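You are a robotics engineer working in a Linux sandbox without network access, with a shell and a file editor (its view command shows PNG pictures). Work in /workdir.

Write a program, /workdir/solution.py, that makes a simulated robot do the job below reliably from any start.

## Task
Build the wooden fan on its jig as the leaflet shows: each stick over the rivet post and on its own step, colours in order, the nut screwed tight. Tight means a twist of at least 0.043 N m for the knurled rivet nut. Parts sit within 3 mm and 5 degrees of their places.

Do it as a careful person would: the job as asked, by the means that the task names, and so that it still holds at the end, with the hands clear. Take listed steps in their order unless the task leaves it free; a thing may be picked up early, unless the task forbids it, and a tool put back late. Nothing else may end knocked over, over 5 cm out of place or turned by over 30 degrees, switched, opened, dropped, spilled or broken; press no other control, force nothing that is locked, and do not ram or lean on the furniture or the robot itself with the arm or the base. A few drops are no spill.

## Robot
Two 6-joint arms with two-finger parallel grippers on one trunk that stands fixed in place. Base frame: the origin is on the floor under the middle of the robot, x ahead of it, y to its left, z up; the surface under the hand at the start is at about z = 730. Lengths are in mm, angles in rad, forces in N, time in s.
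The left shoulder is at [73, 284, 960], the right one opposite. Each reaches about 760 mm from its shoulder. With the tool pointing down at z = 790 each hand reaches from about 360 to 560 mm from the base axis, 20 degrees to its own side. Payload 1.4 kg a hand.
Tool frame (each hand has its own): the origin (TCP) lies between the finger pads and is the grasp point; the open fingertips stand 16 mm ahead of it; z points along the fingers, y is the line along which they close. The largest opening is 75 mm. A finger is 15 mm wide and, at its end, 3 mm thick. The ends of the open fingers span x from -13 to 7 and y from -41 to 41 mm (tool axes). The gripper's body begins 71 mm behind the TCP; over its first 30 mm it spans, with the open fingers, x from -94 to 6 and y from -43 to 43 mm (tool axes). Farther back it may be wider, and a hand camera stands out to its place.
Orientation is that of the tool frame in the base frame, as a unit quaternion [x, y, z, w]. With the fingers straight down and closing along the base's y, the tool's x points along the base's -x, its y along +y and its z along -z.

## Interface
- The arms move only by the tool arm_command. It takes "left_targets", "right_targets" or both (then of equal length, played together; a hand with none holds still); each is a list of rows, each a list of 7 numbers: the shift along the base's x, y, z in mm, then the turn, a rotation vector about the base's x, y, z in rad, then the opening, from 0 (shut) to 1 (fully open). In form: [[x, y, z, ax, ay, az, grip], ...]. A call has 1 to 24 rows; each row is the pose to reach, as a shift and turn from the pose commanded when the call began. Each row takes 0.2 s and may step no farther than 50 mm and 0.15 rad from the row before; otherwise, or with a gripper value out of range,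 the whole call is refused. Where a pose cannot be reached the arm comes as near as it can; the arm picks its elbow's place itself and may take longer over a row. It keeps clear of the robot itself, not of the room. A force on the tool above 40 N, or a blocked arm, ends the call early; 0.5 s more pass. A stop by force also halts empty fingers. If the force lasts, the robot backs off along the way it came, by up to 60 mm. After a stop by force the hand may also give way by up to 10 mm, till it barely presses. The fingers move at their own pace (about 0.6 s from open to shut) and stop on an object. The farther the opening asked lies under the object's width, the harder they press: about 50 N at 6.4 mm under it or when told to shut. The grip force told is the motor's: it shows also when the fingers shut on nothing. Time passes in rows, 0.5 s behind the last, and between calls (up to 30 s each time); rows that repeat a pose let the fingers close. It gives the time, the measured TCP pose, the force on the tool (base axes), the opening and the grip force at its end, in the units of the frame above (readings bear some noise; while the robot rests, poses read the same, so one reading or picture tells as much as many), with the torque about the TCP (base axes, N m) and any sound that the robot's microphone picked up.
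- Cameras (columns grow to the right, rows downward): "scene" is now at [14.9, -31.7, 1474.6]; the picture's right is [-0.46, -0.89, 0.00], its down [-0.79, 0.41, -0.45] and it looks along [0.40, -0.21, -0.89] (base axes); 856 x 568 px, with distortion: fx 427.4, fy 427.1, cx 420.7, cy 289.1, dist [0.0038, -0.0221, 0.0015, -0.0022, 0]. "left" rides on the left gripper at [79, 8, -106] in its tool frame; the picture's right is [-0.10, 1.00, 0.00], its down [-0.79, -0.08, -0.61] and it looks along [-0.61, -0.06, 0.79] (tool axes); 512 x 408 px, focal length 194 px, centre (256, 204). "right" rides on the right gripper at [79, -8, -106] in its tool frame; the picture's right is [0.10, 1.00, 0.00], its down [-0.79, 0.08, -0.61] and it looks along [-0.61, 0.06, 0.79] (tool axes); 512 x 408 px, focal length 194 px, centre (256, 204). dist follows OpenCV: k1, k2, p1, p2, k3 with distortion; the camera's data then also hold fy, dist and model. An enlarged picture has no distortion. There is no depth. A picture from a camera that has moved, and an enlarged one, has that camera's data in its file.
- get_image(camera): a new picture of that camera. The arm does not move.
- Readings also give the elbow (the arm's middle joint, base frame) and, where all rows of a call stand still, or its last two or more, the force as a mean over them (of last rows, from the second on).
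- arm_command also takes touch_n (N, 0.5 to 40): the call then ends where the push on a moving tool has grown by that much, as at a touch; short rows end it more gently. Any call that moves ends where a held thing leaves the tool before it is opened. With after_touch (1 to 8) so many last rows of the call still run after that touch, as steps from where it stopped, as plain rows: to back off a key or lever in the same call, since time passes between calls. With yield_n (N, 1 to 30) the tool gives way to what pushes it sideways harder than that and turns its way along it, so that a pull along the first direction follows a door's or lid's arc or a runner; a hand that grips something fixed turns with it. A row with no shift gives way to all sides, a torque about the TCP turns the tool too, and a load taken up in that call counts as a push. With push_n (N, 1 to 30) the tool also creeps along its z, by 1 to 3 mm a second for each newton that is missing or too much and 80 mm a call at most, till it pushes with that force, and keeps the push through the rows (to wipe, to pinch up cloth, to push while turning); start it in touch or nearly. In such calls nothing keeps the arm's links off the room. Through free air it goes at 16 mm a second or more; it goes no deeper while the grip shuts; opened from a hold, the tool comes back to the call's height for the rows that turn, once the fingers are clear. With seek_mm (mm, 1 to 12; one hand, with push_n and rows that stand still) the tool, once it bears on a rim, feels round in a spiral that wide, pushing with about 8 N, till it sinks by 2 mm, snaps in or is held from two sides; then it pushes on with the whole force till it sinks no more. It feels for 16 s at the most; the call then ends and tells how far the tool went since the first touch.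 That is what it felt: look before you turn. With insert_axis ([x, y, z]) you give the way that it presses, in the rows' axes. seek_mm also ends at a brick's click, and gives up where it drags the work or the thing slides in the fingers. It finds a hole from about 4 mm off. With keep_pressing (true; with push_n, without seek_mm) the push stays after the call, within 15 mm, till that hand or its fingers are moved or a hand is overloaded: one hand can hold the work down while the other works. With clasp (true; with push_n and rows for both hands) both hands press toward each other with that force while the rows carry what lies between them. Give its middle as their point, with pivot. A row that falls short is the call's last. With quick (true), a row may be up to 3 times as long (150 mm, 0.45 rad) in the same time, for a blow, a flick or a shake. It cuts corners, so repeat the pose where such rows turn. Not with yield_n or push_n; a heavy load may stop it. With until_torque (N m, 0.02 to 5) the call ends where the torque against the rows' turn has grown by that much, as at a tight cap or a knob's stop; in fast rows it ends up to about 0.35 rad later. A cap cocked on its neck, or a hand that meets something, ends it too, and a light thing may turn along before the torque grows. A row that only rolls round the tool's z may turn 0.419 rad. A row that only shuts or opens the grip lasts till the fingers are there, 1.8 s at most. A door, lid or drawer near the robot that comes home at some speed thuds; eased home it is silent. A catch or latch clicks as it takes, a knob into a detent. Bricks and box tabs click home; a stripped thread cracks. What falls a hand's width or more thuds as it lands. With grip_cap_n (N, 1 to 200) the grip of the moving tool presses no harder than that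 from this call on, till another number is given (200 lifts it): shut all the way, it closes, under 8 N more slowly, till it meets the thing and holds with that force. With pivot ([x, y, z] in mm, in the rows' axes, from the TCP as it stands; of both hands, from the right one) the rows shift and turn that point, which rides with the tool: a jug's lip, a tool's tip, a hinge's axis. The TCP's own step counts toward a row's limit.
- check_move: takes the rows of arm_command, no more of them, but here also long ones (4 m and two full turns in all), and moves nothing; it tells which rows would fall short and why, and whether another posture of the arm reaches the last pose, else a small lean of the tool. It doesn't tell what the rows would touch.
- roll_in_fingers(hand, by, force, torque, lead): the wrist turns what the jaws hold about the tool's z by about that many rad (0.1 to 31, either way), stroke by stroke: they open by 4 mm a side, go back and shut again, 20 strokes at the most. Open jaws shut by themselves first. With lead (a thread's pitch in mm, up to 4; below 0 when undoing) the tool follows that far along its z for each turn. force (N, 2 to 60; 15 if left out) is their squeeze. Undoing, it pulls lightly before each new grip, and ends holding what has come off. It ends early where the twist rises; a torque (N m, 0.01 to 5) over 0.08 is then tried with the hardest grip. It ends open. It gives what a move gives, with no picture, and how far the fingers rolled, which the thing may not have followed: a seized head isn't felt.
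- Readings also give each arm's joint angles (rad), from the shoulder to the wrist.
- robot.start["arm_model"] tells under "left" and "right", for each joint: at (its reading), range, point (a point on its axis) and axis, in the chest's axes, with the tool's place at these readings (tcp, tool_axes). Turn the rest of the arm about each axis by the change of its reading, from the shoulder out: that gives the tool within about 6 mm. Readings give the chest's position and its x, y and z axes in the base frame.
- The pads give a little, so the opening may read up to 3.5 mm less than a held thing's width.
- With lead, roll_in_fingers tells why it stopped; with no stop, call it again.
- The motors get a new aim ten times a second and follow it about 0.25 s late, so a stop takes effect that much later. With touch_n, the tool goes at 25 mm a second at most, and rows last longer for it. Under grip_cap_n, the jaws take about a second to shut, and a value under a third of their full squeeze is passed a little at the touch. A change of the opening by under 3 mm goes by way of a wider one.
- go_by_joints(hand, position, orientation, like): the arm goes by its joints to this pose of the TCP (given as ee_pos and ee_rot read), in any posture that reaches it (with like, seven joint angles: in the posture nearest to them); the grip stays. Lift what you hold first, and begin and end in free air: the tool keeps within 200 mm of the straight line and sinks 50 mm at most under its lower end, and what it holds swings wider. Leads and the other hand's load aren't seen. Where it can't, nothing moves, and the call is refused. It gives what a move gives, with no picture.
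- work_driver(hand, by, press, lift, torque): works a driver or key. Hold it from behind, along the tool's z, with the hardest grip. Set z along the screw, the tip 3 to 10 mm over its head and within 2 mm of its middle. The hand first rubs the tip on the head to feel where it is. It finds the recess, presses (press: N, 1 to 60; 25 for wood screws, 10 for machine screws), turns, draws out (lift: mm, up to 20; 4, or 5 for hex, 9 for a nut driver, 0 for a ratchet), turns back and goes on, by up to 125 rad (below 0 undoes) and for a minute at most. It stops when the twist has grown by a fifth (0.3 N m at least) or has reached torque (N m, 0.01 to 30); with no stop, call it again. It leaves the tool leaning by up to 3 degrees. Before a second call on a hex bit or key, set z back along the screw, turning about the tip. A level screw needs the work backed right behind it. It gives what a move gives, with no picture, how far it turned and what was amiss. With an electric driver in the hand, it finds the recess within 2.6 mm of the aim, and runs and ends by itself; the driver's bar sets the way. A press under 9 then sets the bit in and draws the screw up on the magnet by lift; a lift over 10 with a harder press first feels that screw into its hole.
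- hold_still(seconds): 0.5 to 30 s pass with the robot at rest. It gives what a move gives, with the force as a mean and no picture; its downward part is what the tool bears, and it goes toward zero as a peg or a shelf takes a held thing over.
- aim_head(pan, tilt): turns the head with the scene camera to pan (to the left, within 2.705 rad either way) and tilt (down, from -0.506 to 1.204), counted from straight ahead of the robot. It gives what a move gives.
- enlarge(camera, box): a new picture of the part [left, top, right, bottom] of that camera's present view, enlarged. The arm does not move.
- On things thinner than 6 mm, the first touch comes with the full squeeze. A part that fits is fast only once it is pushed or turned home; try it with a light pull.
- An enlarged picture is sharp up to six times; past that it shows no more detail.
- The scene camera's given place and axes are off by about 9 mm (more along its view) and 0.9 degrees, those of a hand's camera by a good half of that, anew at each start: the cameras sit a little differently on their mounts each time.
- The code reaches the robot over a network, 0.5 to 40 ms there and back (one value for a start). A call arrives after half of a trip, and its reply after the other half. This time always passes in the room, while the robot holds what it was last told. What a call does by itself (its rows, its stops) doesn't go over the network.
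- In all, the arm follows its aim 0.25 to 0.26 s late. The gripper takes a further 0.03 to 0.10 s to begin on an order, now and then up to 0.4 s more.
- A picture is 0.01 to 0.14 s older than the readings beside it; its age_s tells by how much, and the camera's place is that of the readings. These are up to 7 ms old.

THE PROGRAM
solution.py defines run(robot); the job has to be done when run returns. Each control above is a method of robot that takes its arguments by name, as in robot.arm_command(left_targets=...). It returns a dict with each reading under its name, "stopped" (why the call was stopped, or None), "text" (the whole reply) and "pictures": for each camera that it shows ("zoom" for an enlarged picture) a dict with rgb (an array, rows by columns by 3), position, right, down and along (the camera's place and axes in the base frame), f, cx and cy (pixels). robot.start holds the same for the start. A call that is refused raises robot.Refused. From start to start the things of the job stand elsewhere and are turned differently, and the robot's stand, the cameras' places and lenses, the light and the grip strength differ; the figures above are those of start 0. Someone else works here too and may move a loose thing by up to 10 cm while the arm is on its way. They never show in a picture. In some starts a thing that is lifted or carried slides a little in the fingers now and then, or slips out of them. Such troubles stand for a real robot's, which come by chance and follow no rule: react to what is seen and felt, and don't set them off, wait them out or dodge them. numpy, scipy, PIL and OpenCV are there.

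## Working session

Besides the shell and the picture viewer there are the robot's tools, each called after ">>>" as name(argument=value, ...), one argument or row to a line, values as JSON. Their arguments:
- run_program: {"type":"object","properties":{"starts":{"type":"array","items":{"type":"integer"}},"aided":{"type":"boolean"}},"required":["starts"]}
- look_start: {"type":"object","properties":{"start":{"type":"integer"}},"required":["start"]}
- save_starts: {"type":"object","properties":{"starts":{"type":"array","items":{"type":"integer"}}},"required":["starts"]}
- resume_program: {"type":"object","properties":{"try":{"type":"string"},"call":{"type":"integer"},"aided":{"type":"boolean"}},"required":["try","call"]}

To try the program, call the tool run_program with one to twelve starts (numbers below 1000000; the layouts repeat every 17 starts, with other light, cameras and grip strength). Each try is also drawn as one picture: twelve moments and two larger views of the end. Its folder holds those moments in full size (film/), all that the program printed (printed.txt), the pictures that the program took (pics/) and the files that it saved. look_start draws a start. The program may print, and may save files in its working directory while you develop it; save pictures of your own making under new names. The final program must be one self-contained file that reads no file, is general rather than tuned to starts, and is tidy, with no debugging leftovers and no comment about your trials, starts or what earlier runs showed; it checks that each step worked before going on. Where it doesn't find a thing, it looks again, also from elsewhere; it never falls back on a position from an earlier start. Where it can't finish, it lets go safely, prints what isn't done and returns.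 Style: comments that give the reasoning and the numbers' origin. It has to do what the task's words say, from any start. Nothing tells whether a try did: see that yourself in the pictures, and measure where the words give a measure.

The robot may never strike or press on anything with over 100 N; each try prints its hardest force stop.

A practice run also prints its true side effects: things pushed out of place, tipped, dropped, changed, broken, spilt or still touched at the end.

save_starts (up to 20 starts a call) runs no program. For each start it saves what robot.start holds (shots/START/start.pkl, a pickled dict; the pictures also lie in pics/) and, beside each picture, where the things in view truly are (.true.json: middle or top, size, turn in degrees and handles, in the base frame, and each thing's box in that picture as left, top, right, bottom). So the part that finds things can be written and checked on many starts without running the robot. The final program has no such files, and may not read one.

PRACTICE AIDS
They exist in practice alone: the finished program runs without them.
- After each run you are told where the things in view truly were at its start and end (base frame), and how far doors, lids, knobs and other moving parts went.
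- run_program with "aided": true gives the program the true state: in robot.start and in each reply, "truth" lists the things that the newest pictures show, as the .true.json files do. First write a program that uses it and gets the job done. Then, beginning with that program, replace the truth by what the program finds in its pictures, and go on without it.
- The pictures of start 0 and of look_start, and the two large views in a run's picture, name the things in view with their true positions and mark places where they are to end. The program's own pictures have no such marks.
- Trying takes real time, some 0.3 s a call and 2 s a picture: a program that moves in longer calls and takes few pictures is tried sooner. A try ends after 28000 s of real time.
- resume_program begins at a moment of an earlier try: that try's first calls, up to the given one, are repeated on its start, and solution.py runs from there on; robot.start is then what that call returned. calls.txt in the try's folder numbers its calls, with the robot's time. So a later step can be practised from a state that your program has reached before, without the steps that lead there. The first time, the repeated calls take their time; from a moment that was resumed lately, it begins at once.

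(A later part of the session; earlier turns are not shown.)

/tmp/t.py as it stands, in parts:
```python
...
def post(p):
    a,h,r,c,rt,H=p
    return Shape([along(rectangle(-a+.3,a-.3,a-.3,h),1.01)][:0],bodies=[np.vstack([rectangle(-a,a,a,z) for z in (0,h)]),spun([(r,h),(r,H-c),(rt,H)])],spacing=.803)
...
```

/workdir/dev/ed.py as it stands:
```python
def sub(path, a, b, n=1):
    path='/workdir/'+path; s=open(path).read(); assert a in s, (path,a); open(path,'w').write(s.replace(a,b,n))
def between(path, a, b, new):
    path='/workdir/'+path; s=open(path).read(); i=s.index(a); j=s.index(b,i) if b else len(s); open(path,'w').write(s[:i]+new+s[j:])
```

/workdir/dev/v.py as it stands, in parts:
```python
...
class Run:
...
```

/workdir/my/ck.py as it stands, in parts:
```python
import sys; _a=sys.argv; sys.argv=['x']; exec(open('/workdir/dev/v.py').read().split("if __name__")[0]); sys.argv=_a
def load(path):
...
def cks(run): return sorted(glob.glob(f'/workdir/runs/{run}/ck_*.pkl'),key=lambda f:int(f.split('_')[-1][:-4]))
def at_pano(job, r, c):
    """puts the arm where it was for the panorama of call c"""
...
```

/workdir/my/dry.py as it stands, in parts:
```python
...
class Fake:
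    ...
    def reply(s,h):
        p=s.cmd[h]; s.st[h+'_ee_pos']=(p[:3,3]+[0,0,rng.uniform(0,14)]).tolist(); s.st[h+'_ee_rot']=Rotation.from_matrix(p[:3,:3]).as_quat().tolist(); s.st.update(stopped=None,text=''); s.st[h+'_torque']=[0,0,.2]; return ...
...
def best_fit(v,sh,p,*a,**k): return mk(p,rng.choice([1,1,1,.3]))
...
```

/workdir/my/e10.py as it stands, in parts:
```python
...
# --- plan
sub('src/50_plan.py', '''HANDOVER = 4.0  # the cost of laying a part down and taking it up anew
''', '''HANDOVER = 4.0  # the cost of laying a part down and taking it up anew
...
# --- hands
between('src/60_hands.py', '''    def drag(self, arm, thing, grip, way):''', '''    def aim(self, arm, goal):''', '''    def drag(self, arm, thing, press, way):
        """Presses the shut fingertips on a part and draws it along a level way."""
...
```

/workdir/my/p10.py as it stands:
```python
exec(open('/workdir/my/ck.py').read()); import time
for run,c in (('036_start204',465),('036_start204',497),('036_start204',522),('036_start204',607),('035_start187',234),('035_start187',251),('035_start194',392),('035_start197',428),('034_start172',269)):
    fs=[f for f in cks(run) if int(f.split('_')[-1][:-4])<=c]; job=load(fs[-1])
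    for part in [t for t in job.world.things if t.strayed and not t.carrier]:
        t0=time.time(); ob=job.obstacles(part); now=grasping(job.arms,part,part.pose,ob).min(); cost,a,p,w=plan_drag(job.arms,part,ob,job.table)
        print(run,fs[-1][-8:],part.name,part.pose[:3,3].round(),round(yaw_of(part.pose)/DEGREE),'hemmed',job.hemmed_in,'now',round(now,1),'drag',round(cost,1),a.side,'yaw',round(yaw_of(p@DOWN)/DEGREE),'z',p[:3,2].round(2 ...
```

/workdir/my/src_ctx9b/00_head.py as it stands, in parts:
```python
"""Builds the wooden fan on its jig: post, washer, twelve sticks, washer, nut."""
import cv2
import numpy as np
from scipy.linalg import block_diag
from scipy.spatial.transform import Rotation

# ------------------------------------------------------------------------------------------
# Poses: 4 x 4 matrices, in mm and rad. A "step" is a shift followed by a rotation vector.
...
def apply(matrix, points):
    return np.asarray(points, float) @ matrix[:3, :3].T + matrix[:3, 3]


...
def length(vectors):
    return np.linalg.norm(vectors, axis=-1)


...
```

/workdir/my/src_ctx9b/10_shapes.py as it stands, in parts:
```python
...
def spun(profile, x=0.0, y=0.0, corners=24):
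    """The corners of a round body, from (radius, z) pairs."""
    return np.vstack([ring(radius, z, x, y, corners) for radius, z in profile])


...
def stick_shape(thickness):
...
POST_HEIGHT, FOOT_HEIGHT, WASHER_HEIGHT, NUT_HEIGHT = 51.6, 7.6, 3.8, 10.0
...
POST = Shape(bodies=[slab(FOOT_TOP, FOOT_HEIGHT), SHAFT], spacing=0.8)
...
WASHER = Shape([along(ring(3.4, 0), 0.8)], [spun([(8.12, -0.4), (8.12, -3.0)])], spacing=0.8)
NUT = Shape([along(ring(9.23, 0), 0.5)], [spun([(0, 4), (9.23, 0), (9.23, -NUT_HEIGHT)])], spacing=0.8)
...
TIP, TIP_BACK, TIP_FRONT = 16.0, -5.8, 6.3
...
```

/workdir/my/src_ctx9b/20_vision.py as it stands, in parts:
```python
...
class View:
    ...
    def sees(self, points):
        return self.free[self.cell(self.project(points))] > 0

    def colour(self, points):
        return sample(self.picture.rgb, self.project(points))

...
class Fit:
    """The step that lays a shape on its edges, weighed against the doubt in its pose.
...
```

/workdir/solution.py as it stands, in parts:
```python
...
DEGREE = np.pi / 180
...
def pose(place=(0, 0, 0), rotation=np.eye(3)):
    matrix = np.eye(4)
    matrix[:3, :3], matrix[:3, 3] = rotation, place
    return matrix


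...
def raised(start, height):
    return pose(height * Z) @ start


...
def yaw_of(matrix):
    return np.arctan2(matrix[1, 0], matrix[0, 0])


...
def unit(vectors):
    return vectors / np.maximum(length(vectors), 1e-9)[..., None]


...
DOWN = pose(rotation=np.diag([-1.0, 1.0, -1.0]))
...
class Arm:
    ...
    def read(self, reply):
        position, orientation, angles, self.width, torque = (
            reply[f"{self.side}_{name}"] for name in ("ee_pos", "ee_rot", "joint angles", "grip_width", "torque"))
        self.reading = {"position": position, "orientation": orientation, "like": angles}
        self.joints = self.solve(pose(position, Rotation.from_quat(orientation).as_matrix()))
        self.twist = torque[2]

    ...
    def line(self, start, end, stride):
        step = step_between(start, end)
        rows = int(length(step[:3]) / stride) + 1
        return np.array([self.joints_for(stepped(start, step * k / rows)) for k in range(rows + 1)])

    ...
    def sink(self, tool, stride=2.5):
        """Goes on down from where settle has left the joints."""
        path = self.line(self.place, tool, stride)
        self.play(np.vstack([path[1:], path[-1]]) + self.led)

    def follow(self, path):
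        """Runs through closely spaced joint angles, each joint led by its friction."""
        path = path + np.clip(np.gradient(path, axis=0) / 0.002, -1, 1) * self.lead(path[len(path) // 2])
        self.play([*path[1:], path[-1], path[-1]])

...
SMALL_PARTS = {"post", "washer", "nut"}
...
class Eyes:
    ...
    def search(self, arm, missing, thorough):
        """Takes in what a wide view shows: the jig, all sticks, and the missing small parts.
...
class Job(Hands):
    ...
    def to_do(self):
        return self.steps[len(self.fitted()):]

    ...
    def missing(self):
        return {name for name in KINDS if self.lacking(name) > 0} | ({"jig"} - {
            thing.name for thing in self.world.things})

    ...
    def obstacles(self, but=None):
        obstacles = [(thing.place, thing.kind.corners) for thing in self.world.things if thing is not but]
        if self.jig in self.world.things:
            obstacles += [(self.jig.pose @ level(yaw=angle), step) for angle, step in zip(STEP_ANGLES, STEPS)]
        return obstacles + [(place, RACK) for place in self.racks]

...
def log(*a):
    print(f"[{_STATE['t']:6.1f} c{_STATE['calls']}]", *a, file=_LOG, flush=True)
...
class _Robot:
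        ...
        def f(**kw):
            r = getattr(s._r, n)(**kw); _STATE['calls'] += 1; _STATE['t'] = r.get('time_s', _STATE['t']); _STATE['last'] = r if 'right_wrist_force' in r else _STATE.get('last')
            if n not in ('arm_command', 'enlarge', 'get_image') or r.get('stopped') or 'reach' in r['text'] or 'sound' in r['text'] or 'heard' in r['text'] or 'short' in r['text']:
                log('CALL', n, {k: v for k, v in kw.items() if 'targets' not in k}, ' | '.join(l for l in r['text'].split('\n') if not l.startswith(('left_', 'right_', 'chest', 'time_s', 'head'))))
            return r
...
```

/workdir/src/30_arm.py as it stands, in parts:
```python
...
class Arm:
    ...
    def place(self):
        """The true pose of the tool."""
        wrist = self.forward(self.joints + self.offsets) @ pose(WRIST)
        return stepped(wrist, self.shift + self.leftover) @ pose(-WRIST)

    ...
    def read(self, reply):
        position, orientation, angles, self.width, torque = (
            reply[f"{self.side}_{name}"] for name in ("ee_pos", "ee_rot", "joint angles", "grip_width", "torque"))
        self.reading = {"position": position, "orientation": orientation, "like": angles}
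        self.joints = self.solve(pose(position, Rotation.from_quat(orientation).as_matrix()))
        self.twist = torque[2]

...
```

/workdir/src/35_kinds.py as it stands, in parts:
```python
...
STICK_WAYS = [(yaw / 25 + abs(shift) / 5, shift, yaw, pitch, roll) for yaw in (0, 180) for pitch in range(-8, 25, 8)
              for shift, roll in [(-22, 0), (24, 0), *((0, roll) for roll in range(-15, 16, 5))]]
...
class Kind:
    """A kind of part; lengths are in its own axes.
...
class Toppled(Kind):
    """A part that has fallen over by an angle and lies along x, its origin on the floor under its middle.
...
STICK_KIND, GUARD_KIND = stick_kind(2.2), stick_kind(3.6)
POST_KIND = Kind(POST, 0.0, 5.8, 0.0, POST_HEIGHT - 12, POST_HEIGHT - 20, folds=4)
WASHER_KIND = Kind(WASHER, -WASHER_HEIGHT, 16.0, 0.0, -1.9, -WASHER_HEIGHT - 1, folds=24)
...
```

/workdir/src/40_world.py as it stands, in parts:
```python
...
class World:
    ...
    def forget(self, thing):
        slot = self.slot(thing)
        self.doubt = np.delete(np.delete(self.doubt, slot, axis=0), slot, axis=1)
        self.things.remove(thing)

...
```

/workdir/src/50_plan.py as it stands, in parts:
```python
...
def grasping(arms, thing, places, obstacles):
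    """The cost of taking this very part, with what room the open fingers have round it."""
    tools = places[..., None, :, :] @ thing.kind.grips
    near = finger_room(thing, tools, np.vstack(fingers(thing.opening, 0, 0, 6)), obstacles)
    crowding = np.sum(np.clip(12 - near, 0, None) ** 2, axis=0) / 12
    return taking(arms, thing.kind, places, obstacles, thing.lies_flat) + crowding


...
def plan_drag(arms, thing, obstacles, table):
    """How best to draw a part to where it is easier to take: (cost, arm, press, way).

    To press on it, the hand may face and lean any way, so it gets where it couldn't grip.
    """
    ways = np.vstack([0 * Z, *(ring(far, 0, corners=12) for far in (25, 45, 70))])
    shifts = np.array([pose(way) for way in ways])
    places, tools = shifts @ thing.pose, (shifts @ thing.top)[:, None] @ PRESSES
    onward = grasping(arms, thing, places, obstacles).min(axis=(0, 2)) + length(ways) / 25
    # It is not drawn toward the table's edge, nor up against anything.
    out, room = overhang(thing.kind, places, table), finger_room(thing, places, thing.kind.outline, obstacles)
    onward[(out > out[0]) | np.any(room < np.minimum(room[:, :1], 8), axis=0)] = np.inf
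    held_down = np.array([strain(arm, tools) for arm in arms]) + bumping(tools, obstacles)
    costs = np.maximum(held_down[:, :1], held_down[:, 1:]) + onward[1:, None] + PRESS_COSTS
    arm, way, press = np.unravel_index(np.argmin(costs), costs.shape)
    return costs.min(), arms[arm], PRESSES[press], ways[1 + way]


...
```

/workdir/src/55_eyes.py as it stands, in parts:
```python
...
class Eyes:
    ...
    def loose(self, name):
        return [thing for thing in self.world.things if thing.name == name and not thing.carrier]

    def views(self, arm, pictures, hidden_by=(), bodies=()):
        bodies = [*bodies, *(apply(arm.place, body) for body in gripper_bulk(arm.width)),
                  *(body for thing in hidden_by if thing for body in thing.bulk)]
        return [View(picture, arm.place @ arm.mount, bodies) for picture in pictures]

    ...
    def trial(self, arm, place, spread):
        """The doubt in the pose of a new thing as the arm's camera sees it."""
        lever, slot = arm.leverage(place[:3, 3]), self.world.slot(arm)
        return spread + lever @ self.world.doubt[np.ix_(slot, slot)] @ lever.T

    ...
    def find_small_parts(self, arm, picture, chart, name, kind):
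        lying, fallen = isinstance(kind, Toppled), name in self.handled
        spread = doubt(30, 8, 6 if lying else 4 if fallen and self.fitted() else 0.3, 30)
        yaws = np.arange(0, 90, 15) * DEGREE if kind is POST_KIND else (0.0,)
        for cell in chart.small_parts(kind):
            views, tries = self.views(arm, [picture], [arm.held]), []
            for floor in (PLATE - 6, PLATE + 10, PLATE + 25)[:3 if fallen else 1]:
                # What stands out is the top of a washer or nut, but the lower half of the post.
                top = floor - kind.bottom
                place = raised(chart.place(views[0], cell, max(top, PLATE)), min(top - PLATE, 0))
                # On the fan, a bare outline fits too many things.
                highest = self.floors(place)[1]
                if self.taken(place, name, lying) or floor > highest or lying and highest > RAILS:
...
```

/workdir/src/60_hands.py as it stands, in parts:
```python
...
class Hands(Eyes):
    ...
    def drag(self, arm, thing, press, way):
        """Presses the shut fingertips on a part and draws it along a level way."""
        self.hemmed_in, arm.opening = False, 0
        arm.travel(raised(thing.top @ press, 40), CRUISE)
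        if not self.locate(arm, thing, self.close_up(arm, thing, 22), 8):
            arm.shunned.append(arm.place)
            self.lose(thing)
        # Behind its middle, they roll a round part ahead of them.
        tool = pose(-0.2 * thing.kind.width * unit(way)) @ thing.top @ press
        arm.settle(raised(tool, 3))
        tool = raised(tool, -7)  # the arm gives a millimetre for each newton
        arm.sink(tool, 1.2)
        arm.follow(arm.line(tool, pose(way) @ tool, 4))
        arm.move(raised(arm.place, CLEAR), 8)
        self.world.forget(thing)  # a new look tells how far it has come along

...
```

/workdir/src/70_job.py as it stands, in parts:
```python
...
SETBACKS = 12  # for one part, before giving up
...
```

```bash
cd /workdir && python3 - <<'E'
import sys; sys.path.insert(0,'/workdir/dev')
from ed import *
sub('src/60_hands.py','''        tool = raised(tool, -7)  # the arm gives a millimetre for each newton
        arm.sink(tool, 1.2)
        arm.follow(arm.line(tool, pose(way) @ tool, 4))
''','''        # The soft arm makes some 6 N of these 6 mm, and then trails by 20 mm against the friction.
        tool = raised(tool, -6)
        arm.sink(tool, 1.2)
        arm.follow(arm.line(tool, pose(way + 20 * unit(way)) @ tool, 4))
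''')
sub('src/50_plan.py','for far in (25, 45, 70))','for far in (20, 40, 65, 100))')
sub('src/50_plan.py','np.any(room < np.minimum(room[:, :1], 8), axis=0)','np.any(room < 0.7 * np.minimum(room[:, :1], 10), axis=0)')
E
dev/build.sh; awk 'length > 112 {print FILENAME": "FNR": "length}' src/*.py; python3 -m pyflakes solution.py 2>&1 | head; wc solution.py; python3 my/p10.py | head -8
cat > my/p11.py <<'E'
exec(open('/workdir/my/ck.py').read()); import time
for run,c in (('037_start215',187),('037_start215',207),('037_start215',263),('037_start211',296),('037_start211',327),('037_start205',113),('037_start205',292),('037_start205',312)):
    fs=[f for f in cks(run) if int(f.split('_')[-1][:-4])<=c]; job=load(fs[-1])
    for part in [t for t in job.world.things if t.strayed and not t.carrier and t.name==job.to_do[0][0]]:
        t0=time.time(); ob=job.obstacles(part); now=grasping(job.arms,part,part.pose,ob).min(); cost,a,p,w=plan_drag(job.arms,part,ob,job.table)
        print(run,fs[-1][-8:],part.name,part.pose[:3,3].round(),round(yaw_of(part.pose)/DEGREE),'hemmed',job.hemmed_in,'now',round(now,1),'drag',round(cost,1),a.side,'yaw',round(yaw_of(p@DOWN)/DEGREE),'z',p[:3,2].round(2),w.round(),round(time.time()-t0,1),'s',flush=True)
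E
python3 my/p11.py
```

```text
src/30_arm.py: 93: 114
src/35_kinds.py: 12: 116
src/35_kinds.py: 72: 114
src/35_kinds.py: 81: 119
src/45_search.py: 117: 113
src/50_plan.py: 12: 115
src/50_plan.py: 14: 113
src/50_plan.py: 16: 115
src/50_plan.py: 59: 117
src/55_eyes.py: 78: 113
src/55_eyes.py: 98: 122
src/55_eyes.py: 212: 120
src/55_eyes.py: 239: 118
src/70_job.py: 77: 118
src/70_job.py: 127: 116
src/70_job.py: 235: 117
python3.13: No module named pyflakes
 1881 12438 99190 solution.py
036_start204 _465.pkl yellow [ 213. -196.  736.] -97 hemmed False now 76.7 drag 7.7 right yaw -30 z [-0.35  0.2  -0.91] [ 56. -33.   0.] 0.5 s
036_start204 _497.pkl yellow [ 210. -196.  732.] -96 hemmed True now inf drag 7.9 right yaw -30 z [-0.35  0.2  -0.91] [ 56. -33.   0.] 0.5 s
036_start204 _522.pkl yellow [ 209. -195.  733.] -96 hemmed False now inf drag 8.1 right yaw -30 z [-0.35  0.2  -0.91] [ 56. -33.   0.] 0.5 s
036_start204 _607.pkl yellow [ 208. -195.  734.] -96 hemmed False now inf drag 8.2 right yaw -30 z [-0.35  0.2  -0.91] [ 56. -33.   0.] 0.5 s
036_start204 _607.pkl red [ 398. -440.  753.] -84 hemmed False now 0.3 drag 1.3 right yaw -75 z [ 0.  0. -1.] [-17.  10.   0.] 0.3 s
035_start187 _234.pkl red [ 354. -319.  782.] -59 hemmed False now 7.7 drag 2.1 right yaw -15 z [ 0.  0. -1.] [ -0. -40.   0.] 0.3 s
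035_start187 _251.pkl red [ 355. -318.  783.] -58 hemmed True now 11.0 drag 4.1 right yaw 30 z [ 0.  0. -1.] [-56.  32.   0.] 0.3 s
035_start194 _392.pkl orange [ 428. -134.  797.] -29 hemmed True now 8.8 drag 4.4 right yaw 105 z [ 0.  0. -1.] [-65.   0.   0.] 0.3 s
037_start215 _187.pkl green [ 206. -225.  733.] 88 hemmed False now 69.4 drag 32.0 right yaw 0 z [-0.41  0.   -0.91] [17. 10.  0.] 0.5 s
037_start215 _207.pkl green [ 226. -219.  733.] 91 hemmed False now 48.1 drag 53.3 right yaw 30 z [-0.24 -0.14 -0.96] [ -0. -20.   0.] 0.4 s
037_start215 _263.pkl green [ 224. -219.  733.] 91 hemmed True now 47.2 drag 52.7 right yaw 30 z [-0.24 -0.14 -0.96] [ -0. -20.   0.] 0.5 s
037_start211 _296.pkl red [ 635. -180.  732.] 91 hemmed False now 72.4 drag 76.6 right yaw 15 z [ 0.51  0.14 -0.85] [ -0. -40.   0.] 0.5 s
037_start211 _327.pkl red [ 639. -176.  732.] 91 hemmed True now 75.0 drag 77.0 right yaw 15 z [ 0.51  0.14 -0.85] [-10. -17.   0.] 0.5 s
037_start205 _113.pkl yellow [ 217. -141.  733.] 86 hemmed False now 46.1 drag 5.0 right yaw -30 z [-0.24  0.14 -0.96] [40.  0.  0.] 0.5 s
037_start205 _292.pkl guard [ 214. -225.  733.] -99 hemmed False now 80.3 drag 22.6 right yaw 0 z [-0.41  0.   -0.91] [20. 35.  0.] 0.5 s
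037_start205 _312.pkl guard [ 221. -202.  734.] -99 hemmed False now 78.9 drag 19.7 right yaw 0 z [-0.41  0.   -0.91] [17. 10.  0.] 0.5 sTraceback (most recent call last):
  File "/workdir/my/p10.py", line 6, in <module>
    print(run,fs[-1][-8:],part.name,part.pose[:3,3].round(),round(yaw_of(part.pose)/DEGREE),'hemmed',job.hemmed_in,'now',round(now,1),'drag',round(cost,1),a.side,'yaw',round(yaw_of(p@DOWN)/DEGREE),'z',p[:3,2].round(2),w.round(),round(time.time()-t0,1),'s',flush=True)
    ~~~~~^^^^^^^^^^^^^^^^^^^^^^^^^^^^^^^^^^^^^^^^^^^^^^^^^^^^^^^^^^^^^^^^^^^^^^^^^^^^^^^^^^^^^^^^^^^^^^^^^^^^^^^^^^^^^^^^^^^^^^^^^^^^^^^^^^^^^^^^^^^^^^^^^^^^^^^^^^^^^^^^^^^^^^^^^^^^^^^^^^^^^^^^^^^^^^^^^^^^^^^^^^^^^^^^^^^^^^^^^^^^^^^^^^^^^^^^^^^^^^^^^^^^^^^^^^^^^^^^^^
BrokenPipeError: [Errno 32] Broken pipe
Exception ignored on flushing sys.stdout:
BrokenPipeError: [Errno 32] Broken pipe
```

```bash
cd /workdir && awk 'length > 112 {print FILENAME":"FNR":"$0}' src/*.py
```

```text
src/30_arm.py:93:            reply[f"{self.side}_{name}"] for name in ("ee_pos", "ee_rot", "joint angles", "grip_width", "torque"))
src/35_kinds.py:12:STICK_WAYS = [(yaw / 25 + abs(shift) / 5, shift, yaw, pitch, roll) for yaw in (0, 180) for pitch in range(-8, 25, 8)
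src/35_kinds.py:72:    return Kind(stick_shape(thickness), -thickness, 11.0, 35.0, -thickness / 2, -thickness - 2.5, ways=STICK_WAYS)
src/35_kinds.py:81:TOPPLED = {"post": Toppled(POST_KIND, 96.7, 12, 38.0, -2.5, (0, 12, -15)), "nut": Toppled(NUT_KIND, 90, 35, -4.0, 3.0)}
src/45_search.py:117:            scores[np.cos(yaws - yaws[at]) > 0.9, max(row - 15, 0):row + 15, max(column - 15, 0):column + 15] = 0
src/50_plan.py:12:    *((x, 82, z) for x in (-104, -40, 25) for z in (-70, -130)), (-104, 27, -70), (120, 25, -140), (85, 15, -80))])
src/50_plan.py:14:HAND_EDGES = np.array([[x, side * y, z] for side in (-1, 0, 1) for x, y, z in ((-94, 43, -71), (120, 25, -140))])
src/50_plan.py:16:HAND_BACK = np.array([[TIP_BACK - 0.9 * (TIP - z), y, z] for z in (-15, -30, -45, -60) for y in (-25, -12, 12, 25)]
src/50_plan.py:59:    cost += np.clip(outward - wall - 50, 0, None) / 8 + np.clip(arm.sign * wrists[..., 1] + 60 - wall, 0, None) / 2.5
src/55_eyes.py:78:            fit = max(fit, *fits, Fit(views, shape, thing.pose, prior, 8, fit.step), key=lambda fit: fit.quality)
src/55_eyes.py:98:        middle, face = (views[0].colour(apply(place @ nut.kind.fall, spun([(r, -NUT_HEIGHT) for r in radii]))).sum(axis=1)
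src/55_eyes.py:212:                tries += [(best_fit(views, kind.shape, start, self.trial(arm, start, spread), 3 if lying else 14, yaws),
src/55_eyes.py:239:        Only what has fallen, and can't be mistaken for them, is looked for among the jig's pins and next to the post.
src/70_job.py:77:                    self.world.forget(min(older or [newest], key=lambda old: length((old.pose - newest.pose)[:3, 3])))
src/70_job.py:127:        for thing in [thing for thing in self.loose(name) if thing.strayed or thing.times_laid] or self.loose(name):
src/70_job.py:235:        while not self.tight and setbacks.max() <= SETBACKS and moves.max() <= 4 * SETBACKS and self.vain_rounds < 3:
```

```bash
cd /workdir && python3 - <<'E'
import sys; sys.path.insert(0,'/workdir/dev')
from ed import *
sub('src/30_arm.py','''        position, orientation, angles, self.width, torque = (
            reply[f"{self.side}_{name}"] for name in ("ee_pos", "ee_rot", "joint angles", "grip_width", "torque"))
''','''        names = "ee_pos", "ee_rot", "joint angles", "grip_width", "torque"
        position, orientation, angles, self.width, torque = (reply[f"{self.side}_{name}"] for name in names)
''')
sub('src/35_kinds.py','''STICK_WAYS = [(yaw / 25 + abs(shift) / 5, shift, yaw, pitch, roll) for yaw in (0, 180) for pitch in range(-8, 25, 8)
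''','''STICK_WAYS = [(yaw / 25 + abs(shift) / 5, shift, yaw, pitch, roll)
              for yaw in (0, 180) for pitch in range(-8, 25, 8)
''')
sub('src/35_kinds.py','''    return Kind(stick_shape(thickness), -thickness, 11.0, 35.0, -thickness / 2, -thickness - 2.5, ways=STICK_WAYS)
''','''    return Kind(stick_shape(thickness), -thickness, width=11.0, at=35.0, middle=-thickness / 2,
                ends=-thickness - 2.5, ways=STICK_WAYS)
''')
between('src/35_kinds.py','POST_KIND = Kind(',None,'''POST_KIND = Kind(POST, 0.0, width=5.8, middle=POST_HEIGHT - 12, ends=POST_HEIGHT - 20, folds=4)
WASHER_KIND = Kind(WASHER, -WASHER_HEIGHT, width=16.0, middle=-1.9, ends=-WASHER_HEIGHT - 1, folds=24)
NUT_KIND = Kind(NUT, -NUT_HEIGHT, width=18.5, middle=-3.0, ends=2.5 - NUT_HEIGHT, folds=24)
# By its centre of mass the post rights itself from 29 degrees, the nut from 58.
TOPPLED = {"post": Toppled(POST_KIND, angle=96.7, lean=12, at=38.0, ends=-2.5, slopes=(0, 12, -15)),
           "nut": Toppled(NUT_KIND, angle=90, lean=35, at=-4.0, ends=3.0)}
''')
sub('src/45_search.py','''            scores[np.cos(yaws - yaws[at]) > 0.9, max(row - 15, 0):row + 15, max(column - 15, 0):column + 15] = 0
''','''            alike = np.cos(yaws - yaws[at]) > 0.9
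            scores[alike, max(row - 15, 0):row + 15, max(column - 15, 0):column + 15] = 0
''')
sub('src/50_plan.py','''    *((x, 82, z) for x in (-104, -40, 25) for z in (-70, -130)), (-104, 27, -70), (120, 25, -140), (85, 15, -80))])
''','''    *((x, 82, z) for x in (-104, -40, 25) for z in (-70, -130)),
    (-104, 27, -70), (120, 25, -140), (85, 15, -80))])
''')
sub('src/50_plan.py','''HAND_EDGES = np.array([[x, side * y, z] for side in (-1, 0, 1) for x, y, z in ((-94, 43, -71), (120, 25, -140))])
''','''HAND_EDGES = np.array([[x, side * y, z] for side in (-1, 0, 1)
                       for x, y, z in ((-94, 43, -71), (120, 25, -140))])
''')
sub('src/50_plan.py','''HAND_BACK = np.array([[TIP_BACK - 0.9 * (TIP - z), y, z] for z in (-15, -30, -45, -60) for y in (-25, -12, 12, 25)]
''','''HAND_BACK = np.array([[TIP_BACK - 0.9 * (TIP - z), y, z]
                      for z in (-15, -30, -45, -60) for y in (-25, -12, 12, 25)]
''')
sub('src/50_plan.py','''    cost += np.clip(outward - wall - 50, 0, None) / 8 + np.clip(arm.sign * wrists[..., 1] + 60 - wall, 0, None) / 2.5
''','''    cost += np.clip(outward - wall - 50, 0, None) / 8
    cost += np.clip(arm.sign * wrists[..., 1] + 60 - wall, 0, None) / 2.5
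''')
sub('src/55_eyes.py','''            fit = max(fit, *fits, Fit(views, shape, thing.pose, prior, 8, fit.step), key=lambda fit: fit.quality)
''','''            fits.append(Fit(views, shape, thing.pose, prior, 8, fit.step))
            fit = max(fit, *fits, key=lambda fit: fit.quality)
''')
sub('src/55_eyes.py','''        middle, face = (views[0].colour(apply(place @ nut.kind.fall, spun([(r, -NUT_HEIGHT) for r in radii]))).sum(axis=1)
                        for radii in ((1, 2, 3), (5, 7)))
''','''        rings = (spun([(radius, -NUT_HEIGHT) for radius in radii]) for radii in ((1, 2, 3), (5, 7)))
        middle, face = (views[0].colour(apply(place @ nut.kind.fall, points)).sum(axis=1) for points in rings)
''')
sub('src/55_eyes.py','''                tries += [(best_fit(views, kind.shape, start, self.trial(arm, start, spread), 3 if lying else 14, yaws),
                           start) for start in starts]
''','''                tries += [(best_fit(views, kind.shape, start, self.trial(arm, start, spread), radius, yaws), start)
                          for start in starts]
''')
sub('src/55_eyes.py','''        yaws = np.arange(0, 90, 15) * DEGREE if kind is POST_KIND else (0.0,)
''','''        radius, yaws = 3 if lying else 14, np.arange(0, 90, 15) * DEGREE if kind is POST_KIND else (0.0,)
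''')
sub('src/55_eyes.py','''                tries += [(best_fit(views, kind.shape, start, self.trial(arm, start, spread), radius, yaws), start)
                          for start in starts]
''','''                for start in starts:
                    prior = self.trial(arm, start, spread)
                    tries.append((best_fit(views, kind.shape, start, prior, radius, yaws), start))
''')
sub('src/55_eyes.py','''        Only what has fallen, and can't be mistaken for them, is looked for among the jig's pins and next to the post.
''','''        Among the jig's pins and next to the post, only what has fallen and looks unlike them is sought.
''')
sub('src/70_job.py','''                    self.world.forget(min(older or [newest], key=lambda old: length((old.pose - newest.pose)[:3, 3])))
''','''                    self.world.forget(min(older or [newest],
                                          key=lambda old: length((old.pose - newest.pose)[:3, 3])))
''')
sub('src/70_job.py','''        for thing in [thing for thing in self.loose(name) if thing.strayed or thing.times_laid] or self.loose(name):
''','''        in_the_way = [thing for thing in self.loose(name) if thing.strayed or thing.times_laid]
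        for thing in in_the_way or self.loose(name):
''')
sub('src/70_job.py','''        while not self.tight and setbacks.max() <= SETBACKS and moves.max() <= 4 * SETBACKS and self.vain_rounds < 3:
''','''        while not (self.tight or setbacks.max() > SETBACKS or moves.max() > 4 * SETBACKS
                   or self.vain_rounds >= 3):
''')
sub('src/00_head.py','''"""Builds the wooden fan on its jig: post, washer, twelve sticks, washer, nut."""''','''"""Builds the wooden fan on its jig: post, washer, twelve sticks, washer, nut.

The arms' readings are off by more than the half millimetre that a hole leaves round the post.
So the hand cameras measure each thing by fitting its edges, and the same fits teach a filter
the arms' errors. Each part is looked at before it is gripped, in the fingers, and in its place.
Any step that fails is a setback: the hand withdraws, looks again, and goes on from what it sees.
"""''')
E
awk 'length > 112 {print FILENAME":"FNR":"$0}' src/*.py; python3 - <<'E'
import re,glob
s=''.join(open(f).read() for f in sorted(glob.glob('/workdir/src/*.py')))
print('triple blank:',[s[:m.start()].count('\n') for m in re.finditer(r'\n\n\n\n',s)])
import ast,collections
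t=ast.parse(s); names=collections.Counter(re.findall(r'[A-Za-z_]\w*',s))
for n in ast.walk(t):
    if isinstance(n,(ast.FunctionDef,ast.ClassDef)) and names[n.name]<2: print('unused',n.name)
    if isinstance(n,ast.Name) and isinstance(n.ctx,ast.Store) and names[n.id]<2: print('unused',n.id)
    if isinstance(n,ast.Attribute) and isinstance(n.ctx,ast.Store) and len(re.findall(r'\.'+n.attr+r'\b',s))<2: print('unused attr',n.attr)
E
dev/build.sh wrap && timeout 550 python3 my/dry.py 0 2>&1 | sort | uniq -c | tail
```

```text
triple blank: [797]
unused run
      1 Setback: the fingers do not get down to the green.
     13 Setback: the nut is not seen on the post.
      1 tight False 16 873
```

```bash
cd /workdir && python3 - <<'E'
p='/workdir/src/40_world.py'; s=open(p).read().rstrip('\n')+'\n'; open(p,'w').write(s)
E
cat > my/p12.py <<'E'
exec(open('/workdir/my/ck.py').read()); import time
for run,ck,c,forget in (('036_start204',573,590,('washer','nut')),('036_start204',590,607,('washer',)),('036_start219',None,None,())):
    r=Run(run)
    if ck is None:
        c=[int(l.split(' c')[1].split(']')[0]) for l in open(r.dir+'/log.txt') if 'SEARCHED' in l]; c=[x for x in c if x>105][0]; ck=c
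    fs=[f for f in cks(run) if int(f.split('_')[-1][:-4])<c-10]; job=load(fs[-1])
    for t in list(job.world.things):
        if not t.carrier and (t.name in forget or t.strayed): job.world.forget(t)
    arm,pic=at_pano(job,r,c); arm.panorama=lambda: pic; t0=time.time(); print(run,c,'missing',job.missing())
    job.search(arm,job.missing(),True)
    print('  ',[(t.name,type(t.kind).__name__,t.pose[:3,3].round().tolist(),round(yaw_of(t.pose)/DEGREE)) for t in job.world.things if not t.carrier and (t.strayed or t.name in SMALL_PARTS)],round(time.time()-t0,1))
E
python3 my/p12.py; dev/build.sh; grep -c "" solution.py; grep -n "open(\|pickle\|truth" solution.py; cp -r src my/src_ctx10a
```

```text
036_start204 590 missing {'yellow', 'washer', 'nut'}
   [('yellow', 'Kind', [209.0, -196.0, 733.0], -96), ('washer', 'Kind', [280.0, -592.0, 750.0], -2), ('nut', 'Kind', [211.0, -415.0, 744.0], 1)] 3.8
036_start204 607 missing {'yellow', 'washer', 'red'}
   [('nut', 'Kind', [213.0, -414.0, 748.0], 0), ('yellow', 'Kind', [208.0, -195.0, 734.0], -96), ('red', 'Kind', [398.0, -441.0, 752.0], -84), ('washer', 'Kind', [280.0, -591.0, 751.0], 3)] 3.6
036_start219 123 missing {'post'}
   [('nut', 'Kind', [289.0, -456.0, 743.0], -7), ('washer', 'Kind', [292.0, 88.0, 750.0], 10), ('washer', 'Kind', [322.0, -665.0, 751.0], -10), ('post', 'Kind', [381.0, -277.0, 745.0], -3)] 3.6
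1898
```

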